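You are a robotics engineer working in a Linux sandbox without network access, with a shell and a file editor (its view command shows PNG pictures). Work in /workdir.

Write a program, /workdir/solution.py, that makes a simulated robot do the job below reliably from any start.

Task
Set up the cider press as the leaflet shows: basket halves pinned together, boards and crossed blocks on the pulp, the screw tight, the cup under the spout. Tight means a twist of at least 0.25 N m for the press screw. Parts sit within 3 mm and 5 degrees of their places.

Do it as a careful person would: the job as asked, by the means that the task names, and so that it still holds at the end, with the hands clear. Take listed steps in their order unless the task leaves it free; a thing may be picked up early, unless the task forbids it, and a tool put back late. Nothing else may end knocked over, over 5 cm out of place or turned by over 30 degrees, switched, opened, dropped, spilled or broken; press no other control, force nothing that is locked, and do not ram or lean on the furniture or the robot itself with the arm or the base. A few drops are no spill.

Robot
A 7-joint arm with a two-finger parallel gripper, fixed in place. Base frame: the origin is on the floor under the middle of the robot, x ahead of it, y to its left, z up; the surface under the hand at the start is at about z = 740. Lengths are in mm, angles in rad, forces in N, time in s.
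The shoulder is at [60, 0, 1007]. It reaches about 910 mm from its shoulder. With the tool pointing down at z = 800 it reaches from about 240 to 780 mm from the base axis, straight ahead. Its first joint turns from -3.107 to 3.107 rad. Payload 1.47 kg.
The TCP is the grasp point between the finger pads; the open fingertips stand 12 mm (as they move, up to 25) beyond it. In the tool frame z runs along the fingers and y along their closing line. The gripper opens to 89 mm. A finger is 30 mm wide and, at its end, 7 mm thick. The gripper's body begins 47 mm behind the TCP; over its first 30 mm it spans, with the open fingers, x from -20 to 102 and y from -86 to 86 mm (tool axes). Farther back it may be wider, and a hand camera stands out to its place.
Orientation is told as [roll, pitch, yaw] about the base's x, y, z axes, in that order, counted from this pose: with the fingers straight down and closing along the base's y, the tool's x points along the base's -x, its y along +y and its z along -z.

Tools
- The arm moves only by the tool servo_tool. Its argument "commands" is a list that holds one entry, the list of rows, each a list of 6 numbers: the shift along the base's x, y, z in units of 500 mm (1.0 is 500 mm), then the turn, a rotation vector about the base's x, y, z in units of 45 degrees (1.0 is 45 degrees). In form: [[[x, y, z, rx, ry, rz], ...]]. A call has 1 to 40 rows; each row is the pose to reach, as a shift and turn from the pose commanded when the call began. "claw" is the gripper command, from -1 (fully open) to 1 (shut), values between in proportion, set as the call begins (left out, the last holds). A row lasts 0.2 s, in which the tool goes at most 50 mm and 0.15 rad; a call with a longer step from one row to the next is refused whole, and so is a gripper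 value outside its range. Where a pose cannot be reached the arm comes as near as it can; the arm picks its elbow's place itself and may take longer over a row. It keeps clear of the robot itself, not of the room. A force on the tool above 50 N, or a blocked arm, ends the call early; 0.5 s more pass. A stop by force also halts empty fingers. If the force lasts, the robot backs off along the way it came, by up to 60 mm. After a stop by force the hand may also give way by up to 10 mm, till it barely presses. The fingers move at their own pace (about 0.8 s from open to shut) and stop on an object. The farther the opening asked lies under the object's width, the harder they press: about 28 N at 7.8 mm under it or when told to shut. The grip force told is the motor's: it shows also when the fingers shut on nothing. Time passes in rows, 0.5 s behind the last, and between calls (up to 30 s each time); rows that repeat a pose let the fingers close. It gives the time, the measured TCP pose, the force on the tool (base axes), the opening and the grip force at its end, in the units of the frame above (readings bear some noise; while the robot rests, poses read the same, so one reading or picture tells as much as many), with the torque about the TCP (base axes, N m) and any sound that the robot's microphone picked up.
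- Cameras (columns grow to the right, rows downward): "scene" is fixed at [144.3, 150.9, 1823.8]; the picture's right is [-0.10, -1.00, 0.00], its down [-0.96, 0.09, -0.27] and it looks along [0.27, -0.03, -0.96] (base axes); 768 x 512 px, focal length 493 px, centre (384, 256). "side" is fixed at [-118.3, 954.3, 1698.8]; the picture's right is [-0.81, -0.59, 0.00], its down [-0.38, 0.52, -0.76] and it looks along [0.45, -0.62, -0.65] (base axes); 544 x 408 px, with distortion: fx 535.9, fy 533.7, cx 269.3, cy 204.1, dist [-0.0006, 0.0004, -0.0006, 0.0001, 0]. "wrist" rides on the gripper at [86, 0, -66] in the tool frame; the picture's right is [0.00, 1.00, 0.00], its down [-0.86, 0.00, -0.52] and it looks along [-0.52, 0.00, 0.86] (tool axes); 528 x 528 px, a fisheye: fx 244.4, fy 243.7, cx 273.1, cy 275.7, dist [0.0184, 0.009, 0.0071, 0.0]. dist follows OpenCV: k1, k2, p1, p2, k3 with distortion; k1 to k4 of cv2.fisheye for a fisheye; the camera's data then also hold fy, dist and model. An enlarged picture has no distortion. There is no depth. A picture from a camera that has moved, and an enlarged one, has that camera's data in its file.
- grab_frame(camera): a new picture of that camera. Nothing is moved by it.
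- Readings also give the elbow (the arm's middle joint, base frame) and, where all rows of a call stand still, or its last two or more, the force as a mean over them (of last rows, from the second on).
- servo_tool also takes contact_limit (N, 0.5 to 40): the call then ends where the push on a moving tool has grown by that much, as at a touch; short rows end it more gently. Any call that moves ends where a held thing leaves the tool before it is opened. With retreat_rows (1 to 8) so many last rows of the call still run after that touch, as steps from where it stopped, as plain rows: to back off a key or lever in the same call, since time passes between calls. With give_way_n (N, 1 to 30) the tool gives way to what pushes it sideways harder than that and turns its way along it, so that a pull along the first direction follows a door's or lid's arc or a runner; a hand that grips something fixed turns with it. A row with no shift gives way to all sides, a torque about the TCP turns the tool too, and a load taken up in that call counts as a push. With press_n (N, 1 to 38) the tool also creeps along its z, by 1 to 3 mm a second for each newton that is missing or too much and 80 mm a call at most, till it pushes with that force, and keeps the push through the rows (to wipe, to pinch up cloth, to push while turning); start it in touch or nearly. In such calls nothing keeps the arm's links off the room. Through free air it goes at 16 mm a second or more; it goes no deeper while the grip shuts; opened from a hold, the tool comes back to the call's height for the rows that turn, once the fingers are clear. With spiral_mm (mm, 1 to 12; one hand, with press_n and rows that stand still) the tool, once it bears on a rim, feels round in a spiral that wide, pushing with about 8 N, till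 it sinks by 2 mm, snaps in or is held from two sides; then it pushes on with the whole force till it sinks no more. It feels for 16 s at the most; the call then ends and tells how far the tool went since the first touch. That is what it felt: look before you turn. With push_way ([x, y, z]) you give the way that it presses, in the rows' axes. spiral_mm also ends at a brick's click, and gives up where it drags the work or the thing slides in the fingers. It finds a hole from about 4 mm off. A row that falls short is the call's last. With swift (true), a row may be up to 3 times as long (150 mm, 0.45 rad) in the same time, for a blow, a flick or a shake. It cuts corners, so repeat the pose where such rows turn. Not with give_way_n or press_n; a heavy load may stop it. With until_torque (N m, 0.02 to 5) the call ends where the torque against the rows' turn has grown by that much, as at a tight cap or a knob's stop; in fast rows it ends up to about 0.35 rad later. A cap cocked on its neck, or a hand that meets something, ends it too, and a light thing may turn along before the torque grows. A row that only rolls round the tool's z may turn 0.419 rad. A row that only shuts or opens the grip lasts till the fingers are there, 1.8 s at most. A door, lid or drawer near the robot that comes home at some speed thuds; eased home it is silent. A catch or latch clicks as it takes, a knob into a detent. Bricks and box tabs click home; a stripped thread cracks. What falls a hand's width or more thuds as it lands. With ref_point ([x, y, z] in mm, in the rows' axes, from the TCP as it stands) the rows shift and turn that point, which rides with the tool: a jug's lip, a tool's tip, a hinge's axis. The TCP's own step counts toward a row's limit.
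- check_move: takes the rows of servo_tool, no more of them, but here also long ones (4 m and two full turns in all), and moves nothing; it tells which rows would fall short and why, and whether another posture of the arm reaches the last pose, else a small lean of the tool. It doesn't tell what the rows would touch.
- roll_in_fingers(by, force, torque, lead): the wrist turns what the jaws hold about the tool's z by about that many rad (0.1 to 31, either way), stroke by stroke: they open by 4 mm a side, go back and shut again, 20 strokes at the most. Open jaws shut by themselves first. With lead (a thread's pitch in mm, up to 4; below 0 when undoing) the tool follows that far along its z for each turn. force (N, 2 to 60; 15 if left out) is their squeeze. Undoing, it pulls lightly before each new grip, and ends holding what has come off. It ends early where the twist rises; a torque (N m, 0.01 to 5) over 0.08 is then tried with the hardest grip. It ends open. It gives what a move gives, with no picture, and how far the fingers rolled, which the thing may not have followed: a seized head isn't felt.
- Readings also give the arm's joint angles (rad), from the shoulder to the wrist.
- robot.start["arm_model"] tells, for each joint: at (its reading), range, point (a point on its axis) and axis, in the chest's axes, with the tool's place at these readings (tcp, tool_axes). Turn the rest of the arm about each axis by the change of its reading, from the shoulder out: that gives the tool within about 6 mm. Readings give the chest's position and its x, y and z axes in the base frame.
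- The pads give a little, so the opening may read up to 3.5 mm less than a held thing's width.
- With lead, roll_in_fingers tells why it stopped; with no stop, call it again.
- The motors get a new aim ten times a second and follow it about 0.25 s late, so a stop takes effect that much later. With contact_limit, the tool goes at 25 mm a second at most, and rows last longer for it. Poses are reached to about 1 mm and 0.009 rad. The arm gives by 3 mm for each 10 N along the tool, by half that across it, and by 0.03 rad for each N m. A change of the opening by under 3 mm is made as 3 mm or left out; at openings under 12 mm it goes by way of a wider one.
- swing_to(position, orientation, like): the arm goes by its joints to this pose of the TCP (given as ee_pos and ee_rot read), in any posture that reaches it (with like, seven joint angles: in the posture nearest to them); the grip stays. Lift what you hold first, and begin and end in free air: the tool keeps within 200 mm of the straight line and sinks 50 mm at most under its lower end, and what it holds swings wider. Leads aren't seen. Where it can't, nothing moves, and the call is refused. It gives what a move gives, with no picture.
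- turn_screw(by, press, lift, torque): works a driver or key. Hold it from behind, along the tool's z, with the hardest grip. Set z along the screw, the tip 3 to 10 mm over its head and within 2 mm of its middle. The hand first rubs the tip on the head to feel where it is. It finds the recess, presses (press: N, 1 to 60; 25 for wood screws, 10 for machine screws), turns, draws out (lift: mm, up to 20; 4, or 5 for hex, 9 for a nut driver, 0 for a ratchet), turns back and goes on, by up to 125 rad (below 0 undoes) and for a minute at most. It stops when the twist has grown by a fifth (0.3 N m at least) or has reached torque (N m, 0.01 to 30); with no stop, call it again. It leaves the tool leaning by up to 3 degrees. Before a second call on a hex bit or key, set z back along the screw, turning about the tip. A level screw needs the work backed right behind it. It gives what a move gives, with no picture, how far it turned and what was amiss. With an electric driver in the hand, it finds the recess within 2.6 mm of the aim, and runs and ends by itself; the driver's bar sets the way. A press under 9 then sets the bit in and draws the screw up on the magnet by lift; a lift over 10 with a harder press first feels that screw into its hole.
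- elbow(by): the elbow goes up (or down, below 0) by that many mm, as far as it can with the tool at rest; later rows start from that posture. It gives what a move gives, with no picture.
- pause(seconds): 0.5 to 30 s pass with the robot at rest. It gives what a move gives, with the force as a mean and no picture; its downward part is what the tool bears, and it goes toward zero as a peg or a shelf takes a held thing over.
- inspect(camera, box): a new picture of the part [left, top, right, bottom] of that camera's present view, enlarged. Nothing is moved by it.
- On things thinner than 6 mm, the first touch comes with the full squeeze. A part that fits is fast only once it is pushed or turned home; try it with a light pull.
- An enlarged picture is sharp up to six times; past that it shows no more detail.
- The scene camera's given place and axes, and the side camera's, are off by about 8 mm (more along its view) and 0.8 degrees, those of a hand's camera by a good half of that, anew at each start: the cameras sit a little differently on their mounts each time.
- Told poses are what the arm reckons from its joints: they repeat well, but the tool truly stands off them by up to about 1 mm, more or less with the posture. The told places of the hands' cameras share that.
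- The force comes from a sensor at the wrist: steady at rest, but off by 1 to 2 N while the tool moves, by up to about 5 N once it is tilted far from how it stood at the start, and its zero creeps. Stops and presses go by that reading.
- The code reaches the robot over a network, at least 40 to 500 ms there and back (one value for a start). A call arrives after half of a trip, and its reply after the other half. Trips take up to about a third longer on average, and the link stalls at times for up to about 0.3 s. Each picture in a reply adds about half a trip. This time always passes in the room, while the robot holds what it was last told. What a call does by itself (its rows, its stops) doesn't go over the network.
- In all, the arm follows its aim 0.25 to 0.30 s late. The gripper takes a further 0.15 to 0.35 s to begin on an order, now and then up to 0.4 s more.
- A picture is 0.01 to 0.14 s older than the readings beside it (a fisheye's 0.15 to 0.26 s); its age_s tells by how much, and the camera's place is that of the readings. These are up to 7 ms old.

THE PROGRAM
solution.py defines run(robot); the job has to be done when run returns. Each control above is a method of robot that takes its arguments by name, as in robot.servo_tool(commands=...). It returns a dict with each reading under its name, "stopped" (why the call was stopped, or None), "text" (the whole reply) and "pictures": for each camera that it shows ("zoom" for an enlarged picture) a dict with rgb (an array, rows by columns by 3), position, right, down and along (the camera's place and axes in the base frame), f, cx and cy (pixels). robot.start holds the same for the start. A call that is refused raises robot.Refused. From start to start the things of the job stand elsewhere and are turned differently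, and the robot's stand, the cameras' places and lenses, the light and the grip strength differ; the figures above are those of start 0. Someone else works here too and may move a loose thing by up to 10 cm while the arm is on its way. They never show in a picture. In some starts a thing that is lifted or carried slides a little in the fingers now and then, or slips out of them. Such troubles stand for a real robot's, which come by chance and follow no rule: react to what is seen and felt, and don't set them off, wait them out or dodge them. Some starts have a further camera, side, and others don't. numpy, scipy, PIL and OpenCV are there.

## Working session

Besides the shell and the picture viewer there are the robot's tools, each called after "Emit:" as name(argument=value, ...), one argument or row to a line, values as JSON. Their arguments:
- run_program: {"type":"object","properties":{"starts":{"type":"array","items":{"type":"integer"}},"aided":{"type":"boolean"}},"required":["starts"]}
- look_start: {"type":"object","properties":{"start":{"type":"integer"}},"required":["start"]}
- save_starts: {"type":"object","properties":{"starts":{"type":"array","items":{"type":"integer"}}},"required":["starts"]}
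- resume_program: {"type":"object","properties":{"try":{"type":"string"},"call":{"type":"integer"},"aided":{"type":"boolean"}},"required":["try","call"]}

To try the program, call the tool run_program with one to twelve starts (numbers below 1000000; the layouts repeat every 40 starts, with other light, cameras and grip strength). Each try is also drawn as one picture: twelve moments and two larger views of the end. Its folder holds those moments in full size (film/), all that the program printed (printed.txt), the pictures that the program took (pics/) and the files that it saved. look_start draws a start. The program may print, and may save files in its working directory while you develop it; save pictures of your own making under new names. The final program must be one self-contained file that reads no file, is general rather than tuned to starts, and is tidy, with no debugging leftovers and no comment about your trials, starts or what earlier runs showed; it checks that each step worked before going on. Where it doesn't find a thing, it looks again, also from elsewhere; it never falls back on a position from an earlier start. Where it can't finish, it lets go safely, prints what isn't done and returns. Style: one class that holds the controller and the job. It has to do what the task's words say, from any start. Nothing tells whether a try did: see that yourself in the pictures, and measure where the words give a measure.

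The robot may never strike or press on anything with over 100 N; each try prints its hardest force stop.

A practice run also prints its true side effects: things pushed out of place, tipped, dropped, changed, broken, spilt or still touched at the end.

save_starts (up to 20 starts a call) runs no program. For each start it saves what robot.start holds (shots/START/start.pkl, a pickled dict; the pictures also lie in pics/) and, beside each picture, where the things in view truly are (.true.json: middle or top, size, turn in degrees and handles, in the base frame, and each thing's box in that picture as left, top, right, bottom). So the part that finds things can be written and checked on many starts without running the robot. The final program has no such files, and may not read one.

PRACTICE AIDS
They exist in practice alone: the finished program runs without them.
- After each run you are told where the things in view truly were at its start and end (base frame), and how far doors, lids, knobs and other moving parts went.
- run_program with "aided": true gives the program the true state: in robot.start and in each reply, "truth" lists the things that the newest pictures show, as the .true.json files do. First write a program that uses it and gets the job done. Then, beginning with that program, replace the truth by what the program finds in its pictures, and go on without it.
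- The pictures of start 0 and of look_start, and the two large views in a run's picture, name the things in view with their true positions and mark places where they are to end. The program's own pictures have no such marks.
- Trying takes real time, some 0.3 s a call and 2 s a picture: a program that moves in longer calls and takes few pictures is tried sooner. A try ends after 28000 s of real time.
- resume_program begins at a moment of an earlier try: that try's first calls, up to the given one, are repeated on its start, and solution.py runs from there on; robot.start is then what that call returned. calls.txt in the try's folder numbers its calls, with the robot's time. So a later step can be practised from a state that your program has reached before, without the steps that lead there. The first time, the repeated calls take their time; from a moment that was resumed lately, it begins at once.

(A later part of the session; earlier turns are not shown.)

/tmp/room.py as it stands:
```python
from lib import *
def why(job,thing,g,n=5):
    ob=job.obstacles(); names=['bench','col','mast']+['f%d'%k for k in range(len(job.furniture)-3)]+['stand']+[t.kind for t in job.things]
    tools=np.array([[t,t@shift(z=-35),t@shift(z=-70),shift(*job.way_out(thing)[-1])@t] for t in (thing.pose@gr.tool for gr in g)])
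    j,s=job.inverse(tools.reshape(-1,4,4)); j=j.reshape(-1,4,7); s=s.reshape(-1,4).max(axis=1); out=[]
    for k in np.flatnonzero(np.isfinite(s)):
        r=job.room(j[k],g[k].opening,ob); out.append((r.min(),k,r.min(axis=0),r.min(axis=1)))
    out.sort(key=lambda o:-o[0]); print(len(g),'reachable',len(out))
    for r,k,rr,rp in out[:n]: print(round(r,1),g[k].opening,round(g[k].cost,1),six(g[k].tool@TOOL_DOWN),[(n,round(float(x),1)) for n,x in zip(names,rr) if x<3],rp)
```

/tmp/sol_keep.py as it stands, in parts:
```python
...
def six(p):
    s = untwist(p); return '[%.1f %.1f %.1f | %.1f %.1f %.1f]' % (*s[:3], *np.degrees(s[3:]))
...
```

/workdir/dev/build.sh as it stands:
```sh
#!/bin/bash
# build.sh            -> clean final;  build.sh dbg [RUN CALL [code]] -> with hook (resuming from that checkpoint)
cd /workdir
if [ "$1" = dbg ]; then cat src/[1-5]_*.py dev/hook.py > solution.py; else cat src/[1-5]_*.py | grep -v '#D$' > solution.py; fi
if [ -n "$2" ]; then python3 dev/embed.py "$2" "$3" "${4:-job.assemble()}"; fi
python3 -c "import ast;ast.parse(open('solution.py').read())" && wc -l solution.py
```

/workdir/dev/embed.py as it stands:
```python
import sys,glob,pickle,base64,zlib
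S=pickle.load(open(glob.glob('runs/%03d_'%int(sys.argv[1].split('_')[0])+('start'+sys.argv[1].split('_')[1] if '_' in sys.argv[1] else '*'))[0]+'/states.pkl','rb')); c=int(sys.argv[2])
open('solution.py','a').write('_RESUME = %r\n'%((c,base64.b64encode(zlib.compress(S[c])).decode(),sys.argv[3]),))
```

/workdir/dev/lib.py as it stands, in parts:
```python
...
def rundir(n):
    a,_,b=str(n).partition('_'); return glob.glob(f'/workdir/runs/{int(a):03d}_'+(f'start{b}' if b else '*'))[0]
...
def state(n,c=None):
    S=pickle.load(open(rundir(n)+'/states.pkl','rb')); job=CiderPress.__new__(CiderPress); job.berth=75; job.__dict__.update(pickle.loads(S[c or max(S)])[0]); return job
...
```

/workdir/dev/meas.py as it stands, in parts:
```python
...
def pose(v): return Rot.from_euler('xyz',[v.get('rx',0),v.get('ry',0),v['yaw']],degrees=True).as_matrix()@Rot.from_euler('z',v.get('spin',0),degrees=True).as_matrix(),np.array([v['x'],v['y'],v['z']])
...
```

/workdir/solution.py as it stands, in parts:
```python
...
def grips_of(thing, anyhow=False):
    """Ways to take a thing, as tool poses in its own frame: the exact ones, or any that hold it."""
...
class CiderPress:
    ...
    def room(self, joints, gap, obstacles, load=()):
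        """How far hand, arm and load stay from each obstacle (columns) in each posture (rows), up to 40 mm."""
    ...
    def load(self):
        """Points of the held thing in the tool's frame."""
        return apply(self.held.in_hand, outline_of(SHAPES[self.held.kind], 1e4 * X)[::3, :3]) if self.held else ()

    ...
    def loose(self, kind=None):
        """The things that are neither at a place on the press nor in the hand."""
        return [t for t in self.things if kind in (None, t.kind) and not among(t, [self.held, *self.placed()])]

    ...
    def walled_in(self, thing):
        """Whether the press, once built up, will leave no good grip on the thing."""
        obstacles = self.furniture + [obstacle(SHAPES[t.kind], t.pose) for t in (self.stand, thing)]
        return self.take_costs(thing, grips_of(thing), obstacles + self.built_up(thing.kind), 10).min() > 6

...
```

Emit:
run_program(
  starts=[213,214,215,216,217,218,219,220,221,222,223,224],
  aided=false,
)

```text
start 213: the program ran to its end; ended at 1105 s after 557 calls; force stops 0; side effects: none; picture: runs/040_start213/film.png
truly, at the start (base frame, mm): press stand middle [325.0, 515.0, 824.0], turned -37.0 degrees; basket half middle [189.0, 758.0, 795.0], turned 100.0 degrees; pressing board middle [52.0, 691.0, 753.0], turned -60.0 degrees; basket half middle [564.0, 416.0, 795.0], turned -53.0 degrees; pressing board middle [572.0, 248.0, 753.0], turned -25.0 degrees; pressing block middle [35.0, 506.0, 750.0], turned -143.0 degrees; pressing block middle [223.0, 326.0, 750.0], turned -114.0 degrees; pressing block middle [-10.0, 607.0, 750.0], turned -65.0 degrees; pressing block middle [-91.0, 649.0, 750.0], turned -26.0 degrees; thrust disc middle [459.0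, 311.0, 749.0], turned 44.0 degrees; locking pin middle [315.0, 265.0, 782.0], turned -45.0 degrees; locking pin middle [354.0, 226.0, 782.0], turned -45.0 degrees; juice cup middle [122.0, 568.0, 766.0], turned 46.0 degrees; press screw middle [457.0, 103.0, 758.0], turned 146.0 degrees; pin rack middle [361.0, 219.0, 760.0], turned -45.0 degrees
truly, at the end (base frame, mm): press stand middle [325.0, 515.0, 824.0], turned -37.0 degrees; basket half middle [367.0, 569.0, 879.0], turned -37.0 degrees; pressing board middle [325.0, 514.0, 912.0], turned 143.0 degrees; basket half middle [321.0, 509.0, 879.0], turned 143.0 degrees; pressing board middle [363.0, 565.0, 912.0], turned -37.0 degrees; pressing block middle [359.0, 560.0, 955.0], turned -127.0 degrees; pressing block middle [329.0, 518.0, 955.0], turned 52.0 degrees; pressing block middle [365.0, 524.0, 935.0], turned -37.0 degrees; pressing block middle [323.0, 555.0, 935.0], turned -37.0 degrees; thrust disc middle [344.0, 539.0, 974.0], turned -26.0 degrees; locking pin middle [278.0, 589.0, 924.0], turned -36.0 degrees; locking pin middle [410.0, 489.0, 924.0], turned -37.0 degrees; juice cup middle [263.0, 431.0, 782.0], turned -114.0 degrees; press screw middle [344.0, 539.0, 950.0], turned -67.0 degrees; pin rack middle [361.0, 219.0, 760.0], turned -45.0 degrees
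The cider press is set up.

start 214: the program ran to its end; ended at 933 s after 415 calls; force stops 0; side effects: none; picture: runs/040_start214/film.png
truly, at the start (base frame, mm): press stand middle [427.0, 400.0, 824.0], turned -46.0 degrees; basket half middle [303.0, 690.0, 795.0], turned -63.0 degrees; pressing board middle [171.0, 602.0, 753.0], turned -43.0 degrees; basket half middle [682.0, 279.0, 795.0], turned -35.0 degrees; pressing board middle [655.0, 113.0, 753.0], turned -101.0 degrees; pressing block middle [10.0, 470.0, 750.0], turned 36.0 degrees; pressing block middle [66.0, 568.0, 750.0], turned -78.0 degrees; pressing block middle [186.0, 464.0, 750.0], turned -151.0 degrees; pressing block middle [208.0, 330.0, 750.0], turned -178.0 degrees; thrust disc middle [549.0, 206.0, 749.0], turned -59.0 degrees; locking pin middle [409.0, 143.0, 782.0], turned -38.0 degrees; locking pin middle [452.0, 109.0, 782.0], turned -38.0 degrees; juice cup middle [281.0, 489.0, 766.0], turned 166.0 degrees; press screw middle [311.0, 162.0, 751.0], turned -174.0 degrees
truly, at the end (base frame, mm): press stand middle [426.0, 399.0, 824.0], turned -46.0 degrees; basket half middle [476.0, 447.0, 879.0], turned -46.0 degrees; pressing board middle [425.0, 398.0, 912.0], turned 134.0 degrees; basket half middle [421.0, 394.0, 879.0], turned 134.0 degrees; pressing board middle [471.0, 442.0, 912.0], turned -46.0 degrees; pressing block middle [430.0, 439.0, 935.0], turned -46.0 degrees; pressing block middle [466.0, 402.0, 935.0], turned 134.0 degrees; pressing block middle [430.0, 403.0, 955.0], turned 44.0 degrees; pressing block middle [466.0, 438.0, 955.0], turned -136.0 degrees; thrust disc middle [448.0, 420.0, 974.0], turned -45.0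 degrees; locking pin middle [505.0, 360.0, 924.0], turned -46.0 degrees; locking pin middle [391.0, 479.0, 924.0], turned -47.0 degrees; juice cup middle [351.0, 327.0, 782.0], turned 149.0 degrees; press screw middle [448.0, 420.0, 950.0], turned 101.0 degrees; pin rack middle [460.0, 102.0, 760.0], turned -38.0 degrees
The cider press is set up.

start 215: the program ran to its end; ended at 553 s after 271 calls; force stops 0; side effects: none; picture: runs/040_start215/film.png
truly, at the start (base frame, mm): press stand middle [369.0, 443.0, 824.0], turned -45.0 degrees; basket half middle [295.0, 730.0, 795.0], turned -51.0 degrees; pressing board middle [128.0, 676.0, 753.0], turned -43.0 degrees; basket half middle [591.0, 322.0, 795.0], turned -48.0 degrees; pressing board middle [615.0, 496.0, 753.0], turned 118.0 degrees; pressing block middle [155.0, 476.0, 750.0], turned 69.0 degrees; pressing block middle [23.0, 641.0, 750.0], turned -35.0 degrees; pressing block middle [34.0, 506.0, 750.0], turned -60.0 degrees; pressing block middle [250.0, 288.0, 750.0], turned -135.0 degrees; thrust disc middle [462.0, 266.0, 749.0], turned 16.0 degrees; locking pin middle [408.0, 159.0, 782.0], turned -47.0 degrees; locking pin middle [446.0, 119.0, 782.0], turned -47.0 degrees; juice cup middle [196.0, 542.0, 766.0], turned -54.0 degrees; press screw middle [592.0, 142.0, 758.0], turned 5.0 degrees; pin rack middle [453.0, 111.0, 760.0], turned -47.0 degrees
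truly, at the end (base frame, mm): press stand middle [369.0, 443.0, 824.0], turned -45.0 degrees; basket half middle [417.0, 493.0, 879.0], turned -44.0 degrees; pressing board middle [412.0, 488.0, 912.0], turned -44.0 degrees; basket half middle [364.0, 438.0, 879.0], turned 136.0 degrees; pressing board middle [615.0, 496.0, 753.0], turned 118.0 degrees; pressing block middle [155.0, 476.0, 750.0], turned 69.0 degrees; pressing block middle [23.0, 641.0, 750.0], turned -35.0 degrees; pressing block middle [34.0, 506.0, 750.0], turned -60.0 degrees; pressing block middle [250.0, 288.0, 750.0], turned -135.0 degrees; thrust disc middle [462.0, 266.0, 749.0], turned 16.0 degrees; locking pin middle [331.0, 523.0, 924.0], turned -45.0 degrees; locking pin middle [450.0, 407.0, 924.0], turned -43.0 degrees; juice cup middle [196.0, 542.0, 766.0], turned -54.0 degrees; press screw middle [592.0, 142.0, 758.0], turned 5.0 degrees
Stopped, because no grip was found for the board. Not done: board, block, block, block, block, disc, screw, cup, tightening the screw.

start 216: the program ran to its end; ended at 932 s after 397 calls; force stops 0; side effects: none; picture: runs/040_start216/film.png
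truly, at the start (base frame, mm): press stand middle [301.0, 513.0, 824.0], turned -45.0 degrees; basket half middle [155.0, 824.0, 795.0], turned -67.0 degrees; pressing board middle [7.0, 729.0, 753.0], turned -150.0 degrees; basket half middle [630.0, 351.0, 795.0], turned -146.0 degrees; pressing board middle [503.0, 242.0, 753.0], turned -26.0 degrees; pressing block middle [174.0, 387.0, 750.0], turned -134.0 degrees; pressing block middle [219.0, 665.0, 750.0], turned -169.0 degrees; pressing block middle [12.0, 527.0, 750.0], turned 122.0 degrees; pressing block middle [73.0, 674.0, 750.0], turned 119.0 degrees; thrust disc middle [402.0, 341.0, 749.0], turned -54.0 degrees; locking pin middle [326.0, 218.0, 782.0], turned -35.0 degrees; locking pin middle [371.0, 187.0, 782.0], turned -35.0 degrees; juice cup middle [122.0, 591.0, 766.0], turned 3.0 degrees; press screw middle [540.0, 488.0, 758.0], turned 73.0 degrees; pin rack middle [379.0, 181.0, 760.0], turned -35.0 degrees
truly, at the end (base frame, mm): press stand middle [301.0, 513.0, 824.0], turned -45.0 degrees; basket half middle [349.0, 561.0, 879.0], turned -45.0 degrees; pressing board middle [299.0, 512.0, 912.0], turned 135.0 degrees; basket half middle [296.0, 507.0, 879.0], turned 135.0 degrees; pressing board middle [343.0, 557.0, 912.0], turned -45.0 degrees; pressing block middle [303.0, 516.0, 955.0], turned 45.0 degrees; pressing block middle [339.0, 553.0, 955.0], turned -135.0 degrees; pressing block middle [304.0, 554.0, 935.0], turned -45.0 degrees; pressing block middle [340.0, 516.0, 935.0], turned -46.0 degrees; thrust disc middle [321.0, 535.0, 974.0], turned -100.0 degrees; locking pin middle [381.0, 476.0, 924.0], turned -46.0 degrees; locking pin middle [264.0, 592.0, 924.0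], turned -44.0 degrees; juice cup middle [226.0, 438.0, 782.0], turned 18.0 degrees; press screw middle [322.0, 534.0, 950.0], turned 108.0 degrees
The cider press is set up.

start 217: the program ran to its end; ended at 989 s after 454 calls; force stops 0; side effects: none; picture: runs/040_start217/film.png
truly, at the start (base frame, mm): press stand middle [466.0, 456.0, 824.0], turned -42.0 degrees; basket half middle [291.0, 726.0, 795.0], turned -31.0 degrees; pressing board middle [161.0, 690.0, 753.0], turned -44.0 degrees; basket half middle [750.0, 416.0, 795.0], turned 81.0 degrees; pressing board middle [653.0, 237.0, 753.0], turned 56.0 degrees; pressing block middle [207.0, 551.0, 750.0], turned 49.0 degrees; pressing block middle [120.0, 605.0, 750.0], turned 125.0 degrees; pressing block middle [122.0, 500.0, 750.0], turned -33.0 degrees; pressing block middle [29.0, 593.0, 750.0], turned 137.0 degrees; thrust disc middle [545.0, 274.0, 749.0], turned -49.0 degrees; locking pin middle [437.0, 206.0, 782.0], turned -47.0 degrees; locking pin middle [474.0, 166.0, 782.0], turned -47.0 degrees; juice cup middle [177.0, 393.0, 766.0], turned -10.0 degrees; press screw middle [650.0, 49.0, 758.0], turned 10.0 degrees; pin rack middle [481.0, 158.0, 760.0], turned -47.0 degrees
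truly, at the end (base frame, mm): press stand middle [466.0, 456.0, 824.0], turned -42.0 degrees; basket half middle [512.0, 507.0, 879.0], turned -43.0 degrees; pressing board middle [507.0, 501.0, 912.0], turned -42.0 degrees; basket half middle [461.0, 451.0, 879.0], turned 138.0 degrees; pressing board middle [466.0, 455.0, 912.0], turned 138.0 degrees; pressing block middle [505.0, 461.0, 935.0], turned -42.0 degrees; pressing block middle [504.0, 496.0, 955.0], turned -132.0 degrees; pressing block middle [467.0, 496.0, 935.0], turned -42.0 degrees; pressing block middle [469.0, 459.0, 955.0], turned -132.0 degrees; thrust disc middle [486.0, 478.0, 974.0], turned 123.0 degrees; locking pin middle [548.0, 423.0, 924.0], turned -43.0 degrees; locking pin middle [425.0, 535.0, 924.0], turned -41.0 degrees; juice cup middle [397.0, 378.0, 782.0], turned 159.0 degrees; press screw middle [486.0, 478.0, 950.0], turned 114.0 degrees; pin rack middle [481.0, 158.0, 760.0], turned -47.0 degrees; leaflet middle [520.0, 793.0, 873.0], turned -44.0 degrees
The cider press is set up.

start 218: the program ran to its end; ended at 1341 s after 659 calls; force stops 0; side effects: none; picture: runs/040_start218/film.png
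truly, at the start (base frame, mm): press stand middle [578.0, 183.0, 824.0], turned -89.0 degrees; basket half middle [653.0, 470.0, 795.0], turned -90.0 degrees; pressing board middle [551.0, 543.0, 753.0], turned 93.0 degrees; basket half middle [720.0, -40.0, 795.0], turned 31.0 degrees; pressing board middle [633.0, -206.0, 753.0], turned 170.0 degrees; pressing block middle [412.0, 370.0, 750.0], turned -47.0 degrees; pressing block middle [724.0, 378.0, 750.0], turned 168.0 degrees; pressing block middle [402.0, 547.0, 750.0], turned -82.0 degrees; pressing block middle [447.0, 472.0, 750.0], turned -146.0 degrees; thrust disc middle [510.0, -35.0, 749.0], turned -72.0 degrees; locking pin middle [374.0, 16.0, 782.0], turned -90.0 degrees; locking pin middle [374.0, -39.0, 782.0], turned -90.0 degrees; juice cup middle [355.0, 265.0, 766.0], turned 148.0 degrees; press screw middle [383.0, -215.0, 758.0], turned -89.0 degrees; pin rack middle [374.0, -49.0, 760.0], turned -90.0 degrees
truly, at the end (base frame, mm): press stand middle [578.0, 183.0, 824.0], turned -89.0 degrees; basket half middle [647.0, 185.0, 879.0], turned -89.0 degrees; pressing board middle [639.0, 184.0, 912.0], turned -89.0 degrees; basket half middle [571.0, 184.0, 879.0], turned 91.0 degrees; pressing board middle [577.0, 184.0, 912.0], turned 91.0 degrees; pressing block middle [609.0, 157.0, 935.0], turned -89.0 degrees; pressing block middle [634.0, 184.0, 955.0], turned 1.0 degrees; pressing block middle [583.0, 184.0, 955.0], turned -179.0 degrees; pressing block middle [609.0, 209.0, 935.0], turned 91.0 degrees; thrust disc middle [609.0, 184.0, 974.0], turned 49.0 degrees; locking pin middle [610.0, 101.0, 924.0], turned -89.0 degrees; locking pin middle [607.0, 267.0, 924.0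], turned 91.0 degrees; juice cup middle [355.0, 265.0, 766.0], turned 148.0 degrees; press screw middle [383.0, -215.0, 758.0], turned -89.0 degrees; pin rack middle [374.0, -49.0, 760.0], turned -90.0 degrees
Stopped, because no grip was found for the screw. Not done: screw, cup, tightening the screw.

start 219: the program ran to its end; ended at 890 s after 393 calls; force stops 0; side effects: none; picture: runs/040_start219/film.png
truly, at the start (base frame, mm): press stand middle [353.0, 485.0, 824.0], turned -39.0 degrees; basket half middle [184.0, 734.0, 795.0], turned -45.0 degrees; pressing board middle [120.0, 657.0, 753.0], turned -47.0 degrees; basket half middle [615.0, 394.0, 795.0], turned 26.0 degrees; pressing board middle [572.0, 174.0, 753.0], turned -170.0 degrees; pressing block middle [55.0, 471.0, 750.0], turned -70.0 degrees; pressing block middle [121.0, 521.0, 750.0], turned -120.0 degrees; pressing block middle [189.0, 574.0, 750.0], turned -35.0 degrees; pressing block middle [21.0, 586.0, 750.0], turned -96.0 degrees; thrust disc middle [445.0, 275.0, 749.0], turned -45.0 degrees; locking pin middle [378.0, 197.0, 782.0], turned -53.0 degrees; locking pin middle [411.0, 153.0, 782.0], turned -53.0 degrees; juice cup middle [256.0, 283.0, 766.0], turned 23.0 degrees; press screw middle [453.0, 97.0, 801.0], turned -53.0 degrees; pin rack middle [417.0, 145.0, 760.0], turned -53.0 degrees
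truly, at the end (base frame, mm): press stand middle [353.0, 485.0, 824.0], turned -39.0 degrees; basket half middle [397.0, 538.0, 879.0], turned -40.0 degrees; pressing board middle [352.0, 485.0, 912.0], turned 141.0 degrees; basket half middle [349.0, 479.0, 879.0], turned 141.0 degrees; pressing board middle [393.0, 533.0, 912.0], turned -39.0 degrees; pressing block middle [393.0, 492.0, 935.0], turned -39.0 degrees; pressing block middle [355.0, 489.0, 955.0], turned -129.0 degrees; pressing block middle [389.0, 528.0, 955.0], turned -129.0 degrees; pressing block middle [353.0, 526.0, 935.0], turned 140.0 degrees; thrust disc middle [372.0, 507.0, 974.0], turned 96.0 degrees; locking pin middle [308.0, 562.0, 924.0], turned -39.0 degrees; locking pin middle [437.0, 457.0, 924.0], turned 142.0 degrees; juice cup middle [286.0, 405.0, 782.0], turned -167.0 degrees; press screw middle [372.0, 509.0, 950.0], turned 80.0 degrees; leaflet middle [463.0, 771.0, 873.0], turned -44.0 degrees
The cider press is set up.

start 220: the program ran to its end; ended at 1389 s after 579 calls; force stops 0; side effects: none; picture: runs/040_start220/film.png
truly, at the start (base frame, mm): press stand middle [433.0, 486.0, 824.0], turned -48.0 degrees; basket half middle [299.0, 738.0, 795.0], turned -28.0 degrees; pressing board middle [144.0, 672.0, 753.0], turned -37.0 degrees; basket half middle [732.0, 460.0, 795.0], turned -60.0 degrees; pressing board middle [632.0, 152.0, 753.0], turned 59.0 degrees; pressing block middle [156.0, 524.0, 750.0], turned -71.0 degrees; pressing block middle [263.0, 584.0, 750.0], turned 130.0 degrees; pressing block middle [84.0, 566.0, 750.0], turned -44.0 degrees; pressing block middle [45.0, 635.0, 750.0], turned -106.0 degrees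; thrust disc middle [536.0, 210.0, 749.0], turned -137.0 degrees; locking pin middle [401.0, 201.0, 782.0], turned -43.0 degrees; locking pin middle [441.0, 163.0, 782.0], turned -43.0 degrees; juice cup middle [190.0, 396.0, 766.0], turned 79.0 degrees; press screw middle [327.0, 315.0, 758.0], turned 43.0 degrees; pin rack middle [448.0, 157.0, 760.0], turned -43.0 degrees
truly, at the end (base frame, mm): press stand middle [433.0, 486.0, 824.0], turned -48.0 degrees; basket half middle [484.0, 531.0, 879.0], turned -47.0 degrees; pressing board middle [480.0, 527.0, 912.0], turned -48.0 degrees; basket half middle [428.0, 480.0, 879.0], turned 132.0 degrees; pressing board middle [431.0, 484.0, 912.0], turned 132.0 degrees; pressing block middle [439.0, 525.0, 935.0], turned -48.0 degrees; pressing block middle [475.0, 523.0, 955.0], turned -138.0 degrees; pressing block middle [436.0, 489.0, 955.0], turned -138.0 degrees; pressing block middle [473.0, 487.0, 935.0], turned -48.0 degrees; thrust disc middle [455.0, 506.0, 974.0], turned 3.0 degrees; locking pin middle [512.0, 445.0, 924.0], turned -49.0 degrees; locking pin middle [400.0, 566.0, 924.0], turned -48.0 degrees; juice cup middle [356.0, 416.0, 782.0], turned -121.0 degrees; press screw middle [455.0, 506.0, 950.0], turned -139.0 degrees; leaflet middle [523.0, 777.0, 873.0], turned -47.0 degrees
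The cider press is set up.

start 221: the program ran to its end; ended at 1008 s after 464 calls; force stops 0; side effects: none; picture: runs/040_start221/film.png
truly, at the start (base frame, mm): press stand middle [475.0, 100.0, 824.0], turned -90.0 degrees; basket half middle [538.0, 369.0, 795.0], turned 2.0 degrees; pressing board middle [382.0, 459.0, 753.0], turned 0.0 degrees; basket half middle [682.0, -151.0, 795.0], turned 39.0 degrees; pressing board middle [358.0, -309.0, 753.0], turned 179.0 degrees; pressing block middle [291.0, 115.0, 750.0], turned 20.0 degrees; pressing block middle [317.0, 282.0, 750.0], turned -158.0 degrees; pressing block middle [376.0, 378.0, 750.0], turned -57.0 degrees; pressing block middle [536.0, 271.0, 750.0], turned -164.0 degrees; thrust disc middle [437.0, -74.0, 749.0], turned -90.0 degrees; locking pin middle [290.0, -56.0, 782.0], turned -93.0 degrees; locking pin middle [287.0, -111.0, 782.0], turned -93.0 degrees; juice cup middle [437.0, 262.0, 766.0], turned 82.0 degrees; press screw middle [449.0, -184.0, 758.0], turned 104.0 degrees; leaflet middle [767.0, 193.0, 873.0], turned -89.0 degrees; short green log middle [330.0, 535.0, 750.0], turned 0.0 degrees
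truly, at the end (base frame, mm): press stand middle [475.0, 100.0, 824.0], turned -90.0 degrees; basket half middle [468.0, 101.0, 879.0], turned 90.0 degrees; pressing board middle [474.0, 100.0, 912.0], turned 90.0 degrees; basket half middle [543.0, 100.0, 879.0], turned -90.0 degrees; pressing board middle [536.0, 100.0, 912.0], turned -90.0 degrees; pressing block middle [532.0, 100.0, 955.0], turned 0.0 degrees; pressing block middle [505.0, 73.0, 935.0], turned -90.0 degrees; pressing block middle [506.0, 126.0, 935.0], turned -90.0 degrees; pressing block middle [480.0, 100.0, 955.0], turned 0.0 degrees; thrust disc middle [505.0, 100.0, 974.0], turned 0.0 degrees; locking pin middle [505.0, 183.0, 924.0], turned -91.0 degrees; locking pin middle [506.0, 18.0, 924.0], turned -91.0 degrees; juice cup middle [370.0, 99.0, 782.0], turned 142.0 degrees; press screw middle [505.0, 100.0, 950.0], turned -99.0 degrees; pin rack middle [287.0, -121.0, 760.0], turned -93.0 degrees; leaflet middle [767.0, 193.0, 873.0], turned -89.0 degrees
The cider press is set up.

start 222: the program ran to its end; ended at 1009 s after 473 calls; force stops 0; side effects: none; picture: runs/040_start222/film.png
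truly, at the start (base frame, mm): press stand middle [482.0, 70.0, 824.0], turned -89.0 degrees; basket half middle [552.0, 312.0, 795.0], turned -88.0 degrees; pressing board middle [373.0, 401.0, 753.0], turned 1.0 degrees; basket half middle [677.0, -151.0, 795.0], turned -37.0 degrees; pressing board middle [361.0, -350.0, 753.0], turned -174.0 degrees; pressing block middle [271.0, 148.0, 750.0], turned 3.0 degrees; pressing block middle [272.0, 36.0, 750.0], turned 147.0 degrees; pressing block middle [322.0, 318.0, 750.0], turned -86.0 degrees; pressing block middle [297.0, 270.0, 750.0], turned 80.0 degrees; thrust disc middle [450.0, -132.0, 749.0], turned -74.0 degrees; locking pin middle [321.0, -138.0, 782.0], turned -88.0 degrees; locking pin middle [323.0, -193.0, 782.0], turned -88.0 degrees; juice cup middle [403.0, 238.0, 766.0], turned -112.0 degrees; press screw middle [480.0, -257.0, 758.0], turned -6.0 degrees
truly, at the end (base frame, mm): press stand middle [482.0, 70.0, 824.0], turned -89.0 degrees; basket half middle [475.0, 70.0, 879.0], turned 91.0 degrees; pressing board middle [480.0, 69.0, 912.0], turned 91.0 degrees; basket half middle [550.0, 70.0, 879.0], turned -89.0 degrees; pressing board middle [544.0, 71.0, 912.0], turned -89.0 degrees; pressing block middle [538.0, 72.0, 955.0], turned 2.0 degrees; pressing block middle [486.0, 69.0, 955.0], turned 1.0 degrees; pressing block middle [512.0, 96.0, 935.0], turned -89.0 degrees; pressing block middle [513.0, 44.0, 935.0], turned 91.0 degrees; thrust disc middle [512.0, 71.0, 974.0], turned 17.0 degrees; locking pin middle [510.0, 153.0, 924.0], turned -88.0 degrees; locking pin middle [514.0, -13.0, 924.0], turned -89.0 degrees; juice cup middle [377.0, 67.0, 782.0], turned 39.0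 degrees; press screw middle [512.0, 70.0, 950.0], turned -102.0 degrees; leaflet middle [750.0, 218.0, 873.0], turned -86.0 degrees; pin rack middle [324.0, -203.0, 760.0], turned -88.0 degrees
The cider press is set up.

start 223: the program ran to its end; ended at 1200 s after 553 calls; force stops 0; side effects: none; picture: runs/040_start223/film.png
truly, at the start (base frame, mm): press stand middle [329.0, 561.0, 824.0], turned -37.0 degrees; basket half middle [190.0, 837.0, 795.0], turned 131.0 degrees; pressing board middle [103.0, 694.0, 753.0], turned -138.0 degrees; basket half middle [594.0, 547.0, 795.0], turned -130.0 degrees; pressing board middle [573.0, 324.0, 753.0], turned 28.0 degrees; pressing block middle [185.0, 404.0, 750.0], turned -112.0 degrees; pressing block middle [110.0, 590.0, 750.0], turned 105.0 degrees; pressing block middle [-43.0, 668.0, 750.0], turned -48.0 degrees; pressing block middle [16.0, 757.0, 750.0], turned 142.0 degrees; thrust disc middle [415.0, 372.0, 749.0], turned -46.0 degrees; locking pin middle [335.0, 289.0, 782.0], turned -47.0 degrees; locking pin middle [372.0, 248.0, 782.0], turned -47.0 degrees; juice cup middle [177.0, 651.0, 766.0], turned -45.0 degrees; press screw middle [491.0, 146.0, 758.0], turned -113.0 degrees; short green log middle [-74.0, 753.0, 750.0], turned 45.0 degrees; short plain log middle [-109.0, 788.0, 750.0], turned 45.0 degrees
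truly, at the end (base frame, mm): press stand middle [314.0, 522.0, 824.0], turned -39.0 degrees; basket half middle [310.0, 517.0, 879.0], turned 141.0 degrees; pressing board middle [354.0, 570.0, 912.0], turned -39.0 degrees; basket half middle [358.0, 575.0, 879.0], turned -39.0 degrees; pressing board middle [314.0, 522.0, 912.0], turned 141.0 degrees; pressing block middle [318.0, 526.0, 955.0], turned -129.0 degrees; pressing block middle [314.0, 562.0, 935.0], turned 141.0 degrees; pressing block middle [354.0, 530.0, 935.0], turned -39.0 degrees; pressing block middle [350.0, 566.0, 955.0], turned -129.0 degrees; thrust disc middle [334.0, 546.0, 974.0], turned -175.0 degrees; locking pin middle [399.0, 494.0, 924.0], turned -39.0 degrees; locking pin middle [270.0, 598.0, 924.0], turned -40.0 degrees; juice cup middle [249.0, 440.0, 782.0], turned 127.0 degrees; press screw middle [333.0, 546.0, 950.0], turned -171.0 degrees; pin rack middle [379.0, 241.0, 760.0], turned -47.0 degrees
The cider press is set up.

start 224: the program ran to its end; ended at 1115 s after 538 calls; force stops 0; side effects: none; picture: runs/040_start224/film.png
truly, at the start (base frame, mm): press stand middle [475.0, 0.0, 824.0], turned -90.0 degrees; basket half middle [536.0, 323.0, 795.0], turned 93.0 degrees; pressing board middle [441.0, 315.0, 753.0], turned -90.0 degrees; basket half middle [770.0, -211.0, 795.0], turned 59.0 degrees; pressing board middle [593.0, -255.0, 753.0], turned 89.0 degrees; pressing block middle [379.0, 314.0, 750.0], turned -8.0 degrees; pressing block middle [389.0, 172.0, 750.0], turned 7.0 degrees; pressing block middle [283.0, 106.0, 750.0], turned -159.0 degrees; pressing block middle [293.0, 332.0, 750.0], turned -111.0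 degrees; thrust disc middle [491.0, -220.0, 749.0], turned 58.0 degrees; locking pin middle [305.0, -173.0, 782.0], turned -58.0 degrees; locking pin middle [334.0, -220.0, 782.0], turned -58.0 degrees; juice cup middle [545.0, 169.0, 766.0], turned 96.0 degrees; press screw middle [293.0, -374.0, 758.0], turned 62.0 degrees; leaflet middle [778.0, 135.0, 873.0], turned -92.0 degrees
truly, at the end (base frame, mm): press stand middle [475.0, 0.0, 824.0], turned -90.0 degrees; basket half middle [468.0, 0.0, 879.0], turned 90.0 degrees; pressing board middle [475.0, 0.0, 912.0], turned 90.0 degrees; basket half middle [544.0, 0.0, 879.0], turned -89.0 degrees; pressing board middle [538.0, 0.0, 912.0], turned -90.0 degrees; pressing block middle [480.0, -1.0, 955.0], turned -180.0 degrees; pressing block middle [507.0, 26.0, 935.0], turned -90.0 degrees; pressing block middle [531.0, 0.0, 955.0], turned 0.0 degrees; pressing block middle [506.0, -26.0, 935.0], turned 90.0 degrees; thrust disc middle [505.0, 0.0, 974.0], turned 28.0 degrees; locking pin middle [506.0, 83.0, 924.0], turned -89.0 degrees; locking pin middle [506.0, -83.0, 924.0], turned 89.0 degrees; juice cup middle [371.0, 0.0, 782.0], turned 161.0 degrees; press screw middle [505.0, 0.0, 950.0], turned -157.0 degrees; pin rack middle [340.0, -228.0, 760.0], turned -58.0 degrees; leaflet middle [778.0, 135.0, 873.0], turned -92.0 degrees
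The cider press is set up.
```

```bash
cd /workdir; python3 - <<'E'
import cv2,numpy as np
ims=[cv2.imread(f'/workdir/runs/040_start{s}/film.png')[600:] for s in (215,218)]
cv2.imwrite('/tmp/m1.png',np.vstack(ims))
E
for s in 215 218; do echo == $s; grep -v "servo_tool\|grab_frame\|inspect" runs/040_start$s/calls.txt | cut -c1-60 | tr '\n' ';' | cut -c1-600; echo; tail -42 runs/040_start$s/calls.txt | awk '{printf "%s:%s:%s ",$1,$2,substr($4,1,4)}'; echo; done
```

```text
== 215
1 4.4 s swing_to;4 14.2 s swing_to;15 40.0 s swing_to;33 72.6 s swing_to;42 86.5 s swing_to;45 92.9 s swing_to;54 104.1 s swing_to;66 126.5 s swing_to;83 162.8 s swing_to;139 289.1 s swing_to;207 435.1 s swing_to;

230:484.7:grab 231:485.2:insp 232:489.6:serv 233:491.1:serv 234:491.4:grab 235:492.0:insp 236:493.0:insp 237:493.4:insp 238:495.0:serv 239:495.4:grab 240:495.9:insp 241:500.2:serv 242:503.3:serv 243:506.6:serv 244:506.9:grab 245:507.9:insp 246:508.4:insp 247:511.7:serv 248:515.0:serv 249:515.5:grab 250:516.1:insp 251:520.4:serv 252:521.9:serv 253:522.2:grab 254:522.7:insp 255:523.7:insp 256:524.2:insp 257:525.8:serv 258:526.1:grab 259:526.6:insp 260:531.0:serv 261:534.1:serv 262:537.2:serv 263:537.5:grab 264:538.5:insp 265:539.0:insp 266:542.3:serv 267:545.6:serv 268:546.0:grab 269:546.5:insp 270:550.9:serv 271:552.4:serv 
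== 218
3 10.1 s swing_to;13 30.4 s swing_to;29 58.0 s swing_to;48 83.6 s swing_to;57 96.8 s swing_to;168 294.3 s swing_to;274 501.0 s swing_to;328 588.9 s swing_to;362 648.2 s swing_to;379 681.2 s swing_to;436 788.3 s swing_to;445 801.5 s swing_to;479 852.7 s swing_to;515 915.8 s swing_to;521 935.8 s swing_to;592 1176.6 s swing_to;595 1182.1 s swing_to;597 1187.3 s swing_to;599 1192.8 s swing_to;605 1213.0 s swing_to;649 1320.9 s swing_to;

618:1239.7:grab 619:1240.0:insp 620:1249.6:serv 621:1250.8:serv 622:1251.0:grab 623:1253.0:insp 624:1253.2:insp 625:1253.4:insp 626:1253.6:insp 627:1257.3:serv 628:1260.7:serv 629:1260.8:grab 630:1261.1:insp 631:1263.1:insp 632:1263.3:insp 633:1263.7:insp 634:1263.9:insp 635:1264.3:insp 636:1264.5:insp 637:1268.6:serv 638:1272.7:serv 639:1276.6:serv 640:1276.7:grab 641:1278.5:insp 642:1278.8:insp 643:1282.1:serv 644:1285.4:serv 645:1285.5:grab 646:1285.8:insp 647:1315.2:serv 648:1319.2:serv 649:1320.9:swin 650:1321.0:grab 651:1321.3:insp 652:1321.5:insp 653:1324.2:serv 654:1326.7:serv 655:1330.4:serv 656:1330.5:grab 657:1330.8:insp 658:1340.1:serv 659:1341.4:serv 
```

View /tmp/m1.png

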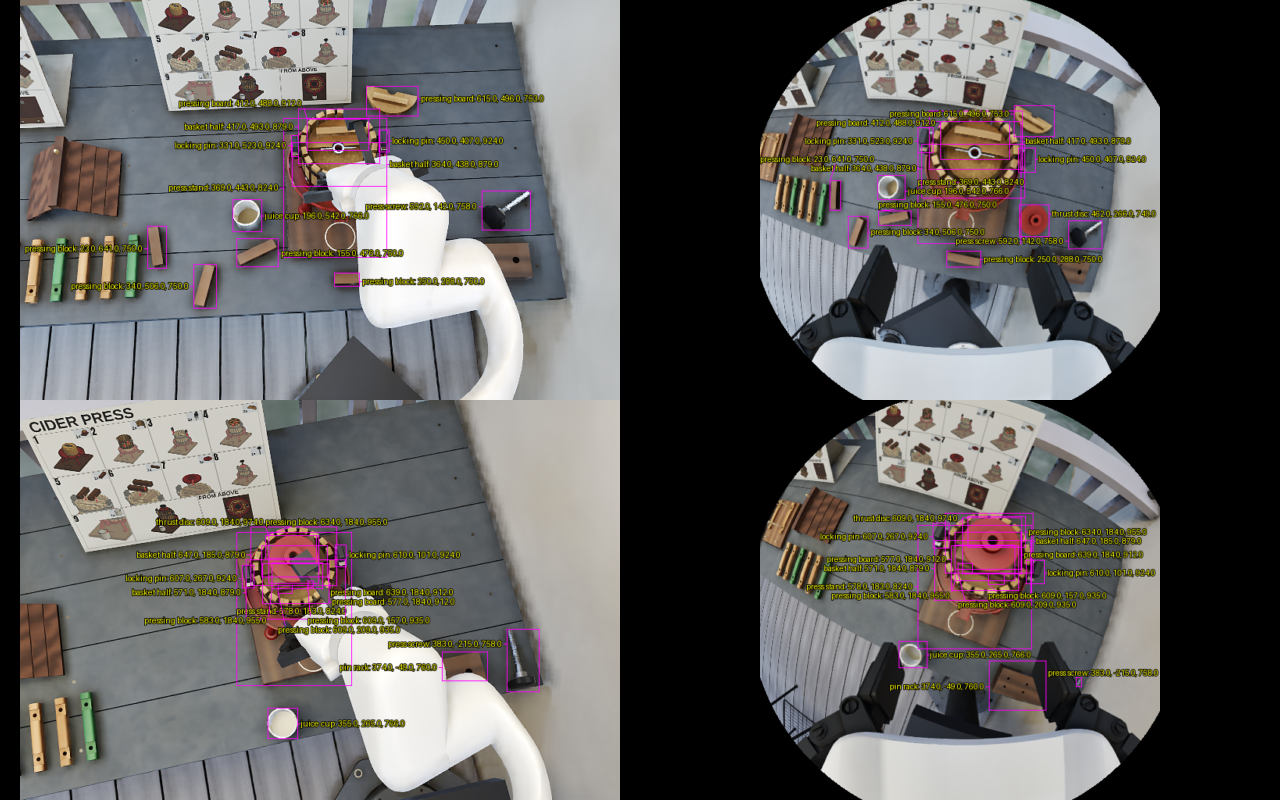

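```bash
cd /workdir; dev/build.sh dbg; grep -h "^ *[0-9]* bench" runs/03[0-9]_*/dbg.txt | awk '{print $3}' | sort -n | tr '\n' ' ' | cut -c1-420; echo; grep -h "^ *[0-9]* bench" runs/03[0-9]_*/dbg.txt | sed 's/.*leaflet //' | awk '{print $1}' | sort -n | tr '\n' ' ' | cut -c1-300
```

```text
2226 solution.py
0.29 0.32 0.33 0.36 0.36 0.38 0.38 0.38 0.39 0.39 0.39 0.39 0.4 0.4 0.4 0.4 0.4 0.41 0.41 0.41 0.41 0.41 0.41 0.41 0.41 0.41 0.41 0.41 0.41 0.41 0.42 0.42 0.42 0.42 0.42 0.42 0.42 0.42 0.42 0.42 0.42 0.42 0.42 0.42 0.42 0.42 0.43 0.43 0.43 0.43 0.43 0.43 0.43 0.43 0.43 0.43 0.44 0.44 0.44 0.44 0.44 0.44 0.44 0.44 0.44 0.44 0.44 0.45 0.45 0.45 0.45 0.45 0.45 0.45 0.45 0.45 0.46 0.46 0.46 0.46 0.46 0.46 0.46 0.46 0.46 

0.3 0.36 0.36 0.36 0.36 0.37 0.37 0.38 0.39 0.39 0.39 0.39 0.4 0.4 0.4 0.41 0.42 0.42 0.42 0.44 0.44 0.44 0.44 0.45 0.45 0.45 0.46 0.46 0.46 0.46 0.47 0.47 0.47 0.48 0.48 0.48 0.48 0.48 0.49 0.49 0.49 0.49 0.5 0.5 0.5 0.51 0.51 0.51 0.51 0.52 0.52 0.53 0.53 0.53 0.54 0.54 0.54 0.55 0.55 0.55 0.56 0.
```

Emit:
run_program(
  starts=[215,218],
  aided=true,
)

```text
start 215: the program ran to its end; ended at 577 s after 290 calls; force stops 0; side effects: none; picture: runs/041_start215/film.png
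truly, at the start (base frame, mm): press stand middle [369.0, 443.0, 824.0], turned -45.0 degrees; basket half middle [295.0, 730.0, 795.0], turned -51.0 degrees; pressing board middle [128.0, 676.0, 753.0], turned -43.0 degrees; basket half middle [591.0, 322.0, 795.0], turned -48.0 degrees; pressing board middle [615.0, 496.0, 753.0], turned 118.0 degrees; pressing block middle [155.0, 476.0, 750.0], turned 69.0 degrees; pressing block middle [23.0, 641.0, 750.0], turned -35.0 degrees; pressing block middle [34.0, 506.0, 750.0], turned -60.0 degrees; pressing block middle [250.0, 288.0, 750.0], turned -135.0 degrees; thrust disc middle [462.0, 266.0, 749.0], turned 16.0 degrees; locking pin middle [408.0, 159.0, 782.0], turned -47.0 degrees; locking pin middle [446.0, 119.0, 782.0], turned -47.0 degrees; juice cup middle [196.0, 542.0, 766.0], turned -54.0 degrees; press screw middle [592.0, 142.0, 758.0], turned 5.0 degrees; pin rack middle [453.0, 111.0, 760.0], turned -47.0 degrees
truly, at the end (base frame, mm): press stand middle [369.0, 443.0, 824.0], turned -45.0 degrees; basket half middle [418.0, 492.0, 879.0], turned -44.0 degrees; pressing board middle [370.0, 443.0, 912.0], turned 135.0 degrees; basket half middle [365.0, 437.0, 879.0], turned 135.0 degrees; pressing board middle [615.0, 496.0, 753.0], turned 118.0 degrees; pressing block middle [155.0, 476.0, 750.0], turned 69.0 degrees; pressing block middle [23.0, 641.0, 750.0], turned -35.0 degrees; pressing block middle [34.0, 506.0, 750.0], turned -60.0 degrees; pressing block middle [250.0, 288.0, 750.0], turned -135.0 degrees; thrust disc middle [462.0, 266.0, 749.0], turned 16.0 degrees; locking pin middle [332.0, 523.0, 924.0], turned -43.0 degrees; locking pin middle [450.0, 406.0, 924.0],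 turned -44.0 degrees; juice cup middle [196.0, 542.0, 766.0], turned -54.0 degrees; press screw middle [592.0, 142.0, 758.0], turned 5.0 degrees
Stopped, because no grip was found for the board. Not done: board, block, block, block, block, disc, screw, cup, tightening the screw.

start 218: the program ran to its end; ended at 1062 s after 497 calls; force stops 0; side effects: none; picture: runs/041_start218/film.png
truly, at the start (base frame, mm): press stand middle [578.0, 183.0, 824.0], turned -89.0 degrees; basket half middle [653.0, 470.0, 795.0], turned -90.0 degrees; pressing board middle [551.0, 543.0, 753.0], turned 93.0 degrees; basket half middle [720.0, -40.0, 795.0], turned 31.0 degrees; pressing board middle [633.0, -206.0, 753.0], turned 170.0 degrees; pressing block middle [412.0, 370.0, 750.0], turned -47.0 degrees; pressing block middle [724.0, 378.0, 750.0], turned 168.0 degrees; pressing block middle [402.0, 547.0, 750.0], turned -82.0 degrees; pressing block middle [447.0, 472.0, 750.0], turned -146.0 degrees; thrust disc middle [510.0, -35.0, 749.0], turned -72.0 degrees; locking pin middle [374.0, 16.0, 782.0], turned -90.0 degrees; locking pin middle [374.0, -39.0, 782.0], turned -90.0 degrees; juice cup middle [355.0, 265.0, 766.0], turned 148.0 degrees; press screw middle [383.0, -215.0, 758.0], turned -89.0 degrees; pin rack middle [374.0, -49.0, 760.0], turned -90.0 degrees
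truly, at the end (base frame, mm): press stand middle [578.0, 183.0, 824.0], turned -89.0 degrees; basket half middle [647.0, 185.0, 879.0], turned -89.0 degrees; pressing board middle [578.0, 183.0, 912.0], turned 91.0 degrees; basket half middle [571.0, 184.0, 879.0], turned 91.0 degrees; pressing board middle [640.0, 185.0, 912.0], turned -89.0 degrees; pressing block middle [582.0, 183.0, 955.0], turned -179.0 degrees; pressing block middle [634.0, 184.0, 955.0], turned 1.0 degrees; pressing block middle [609.0, 210.0, 935.0], turned -89.0 degrees; pressing block middle [609.0, 157.0, 935.0], turned 91.0 degrees; thrust disc middle [609.0, 184.0, 974.0], turned 49.0 degrees; locking pin middle [610.0, 102.0, 924.0], turned -90.0 degrees; locking pin middle [607.0, 268.0, 924.0], turned 91.0 degrees; juice cup middle [473.0, 181.0, 782.0], turned 149.0 degrees; press screw middle [608.0, 184.0, 950.0], turned 23.0 degrees; pin rack middle [374.0, -49.0, 760.0], turned -90.0 degrees
The cider press is set up.
```

```bash
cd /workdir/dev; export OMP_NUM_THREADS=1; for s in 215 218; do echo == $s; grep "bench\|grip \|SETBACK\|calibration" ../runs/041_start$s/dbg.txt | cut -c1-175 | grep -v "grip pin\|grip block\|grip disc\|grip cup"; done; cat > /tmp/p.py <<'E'
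exec(open('/tmp/room.py').read())
S=pickle.load(open(rundir('41_215')+'/states.pkl','rb')); print(sorted(S))
for c in (sorted(S)[0],sorted(S)[-1]):
    job=state('41_215',c); t=max(job.loose('board'),key=lambda t:t.pose[0,3]); print(c,six(t.pose),'in the way',[x.kind for x in job.in_the_way],job.walled_in(t),job.berth)
    why(job,t,grips_of(t),3); why(job,t,grips_of(t,True),3)
E
PYTHONPATH=.:$PYTHONPATH python3 /tmp/p.py
```

```text
== 215
  6 bench 0.38 [615.37  36.29 740.    -0.    -0.     0.79] leaflet 0.36 [341.08 206.66  -0.01   0.     0.     0.  ]
 18 calibration [ 2.35 -0.59  2.27] [ 2.21  7.62 -0.83] [0.93 0.81 0.85 0.88 0.95] [0.6  0.61 0.35 0.61 0.51]
 18 bench 0.38 [617.68  36.59 740.01  -0.     0.     0.79] leaflet 0.36 [333.3  203.94  -0.     0.    -0.     0.  ]
 84 grip basket half [62.2 -25.0 113.1 | 28.1 20.5 -104.9] 24 1.47 to [0.2 0.0 84.0 | 0.0 0.0 180.0] 
109 grip basket half [66.8 0.0 108.9 | -0.0 -0.0 -90.0] 24 0.74 to [-0.2 0.0 84.0 | 0.0 0.0 0.0] 
214 grip board [30.0 0.0 38.6 | -0.0 -0.0 -90.0] 24 2.1 to [0.4 0.0 159.0 | 0.0 0.0 0.0] 
240 SETBACK no grip was found for the board 
250 SETBACK no grip was found for the board 
259 SETBACK no grip was found for the board 
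269 SETBACK no grip was found for the board 
278 SETBACK no grip was found for the board 
288 SETBACK no grip was found for the board 
== 218
  4 bench 0.46 [ 321.6  -255.39  740.     -0.      0.     -0.01] leaflet 0.44 [678.73 245.55   0.     0.    -0.    -0.03]
 16 calibration [-2.58  0.7  -0.95] [-1.59 10.45  2.36] [0.95 0.85 0.96 0.88 0.96] [0.63 0.47 0.6  0.8  0.74]
 16 bench 0.4 [ 454.04 -256.78  740.01   -0.      0.     -0.01] leaflet 0.45 [540.63 247.33  -0.     0.    -0.    -0.04]
 88 grip basket half [52.8 -41.0 111.9 | 16.4 8.5 -124.5] 24 1.38 to [0.2 0.0 84.0 | 0.0 0.0 180.0] 
113 grip basket half [66.8 -0.0 108.9 | 0.0 -0.0 90.0] 24 0.74 to [-0.2 0.0 84.0 | 0.0 0.0 0.0] 
198 grip board [30.0 -5.8 41.7 | 11.8 11.8 -89.4] 20 4.99 to [0.4 0.0 159.0 | 0.0 0.0 0.0] 
205 SETBACK the board is not where it was 
218 grip board [30.0 5.8 41.7 | -11.8 11.8 89.4] 24 2.39 to [0.4 0.0 159.0 | 0.0 0.0 0.0] 
243 grip board [30.0 0.0 38.6 | -0.0 -0.0 -90.0] 24 2.28 to [-0.4 0.0 159.0 | 0.0 0.0 180.0] 
395 SETBACK no grip was found for the screw 
407 grip screw [-8.2 -14.2 75.9 | 40.0 -69.2 50.4] 22 4.22 to [540.0 -181.4 746.1 | -73.7 33.1 40.4] 
427 grip screw [-7.9 -3.3 119.5 | 11.8 -59.2 20.5] 63 1.91 to [0.0 0.0 162.0 | 0.0 0.0 0.0] 
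[84, 109, 135, 165, 194, 214, 240, 250, 259, 269, 278, 288]
84 [642.8 511.4 740.0 | -0.0 0.0 -151.8] in the way ['board'] True 75
98 reachable 6
-6.4 89 2.5 [33.3 -0.0 33.2 | 23.5 -0.0 178.5] [('f1', -5.3), ('stand', -6.4)] [-6.4  -2.65 25.5   4.41]
-7.8 89 2.7 [38.2 0.0 35.3 | 0.0 30.0 0.0] [('f1', 1.1), ('stand', -7.8)] [-7.81 10.68 13.63 17.01]
-10.5 89 2.7 [38.2 -0.0 35.3 | 46.6 -0.0 173.9] [('f1', 1.1), ('stand', -10.5)] [ -7.78 -10.48  -4.26  -7.01]
2160 reachable 132
3.6 88.5 3.4 [43.9 0.0 33.7 | 0.0 18.0 -0.0] [] [ 3.57 19.75 26.68 21.11]
-0.1 88.5 2.8 [42.4 0.0 29.0 | 0.0 18.0 -0.0] [('f1', -0.1)] [-0.09 21.06 25.03 17.45]
-0.7 88.5 3.6 [32.9 0.0 39.3 | 0.0 36.0 -0.0] [('f1', -0.7), ('stand', 1.8)] [-0.69  5.68  5.71  8.13]
288 [642.9 511.4 740.0 | 0.0 0.0 -151.8] in the way [] True 55
98 reachable 6
-6.4 89 2.5 [33.3 -0.0 33.2 | 23.5 -0.0 178.5] [('f1', -5.4), ('stand', -6.4), ('pin', 2.7)] [-6.39 -2.45  9.54  4.64]
-11.5 89 2.5 [33.3 0.0 33.2 | 0.0 15.0 0.0] [('f1', -11.5), ('pin', 2.8)] [-11.5   12.93  27.79   6.03]
-18.7 89 2.7 [38.2 0.0 35.3 | 0.0 30.0 0.0] [('f1', 1.1), ('basket half', -14.7), ('basket half', -18.7), ('pin', -18.3)] [-18.7  -14.12  -5.74  -4.68]
2160 reachable 132
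-4.8 88.5 2.3 [35.4 -0.0 36.5 | 0.0 18.0 -0.0] [('f1', -2.2), ('basket half', 0.5), ('basket half', 0.5), ('pin', -4.8)] [-4.75 21.   22.62 15.35]
-7.5 88.5 2.3 [35.4 -0.0 36.5 | -28.2 -0.0 -177.8] [('f1', -2.0), ('stand', -7.5), ('basket half', 0.5), ('basket half', 0.5), ('pin', -4.8)] [-7.53 -5.92  6.04  2.02]
-7.7 88.5 3.4 [26.8 -0.0 39.3 | -28.2 -0.0 -177.8] [('f1', -7.7), ('stand', -4.6), ('pin', 0.5)] [-7.71  0.37  9.59  6.41]
```

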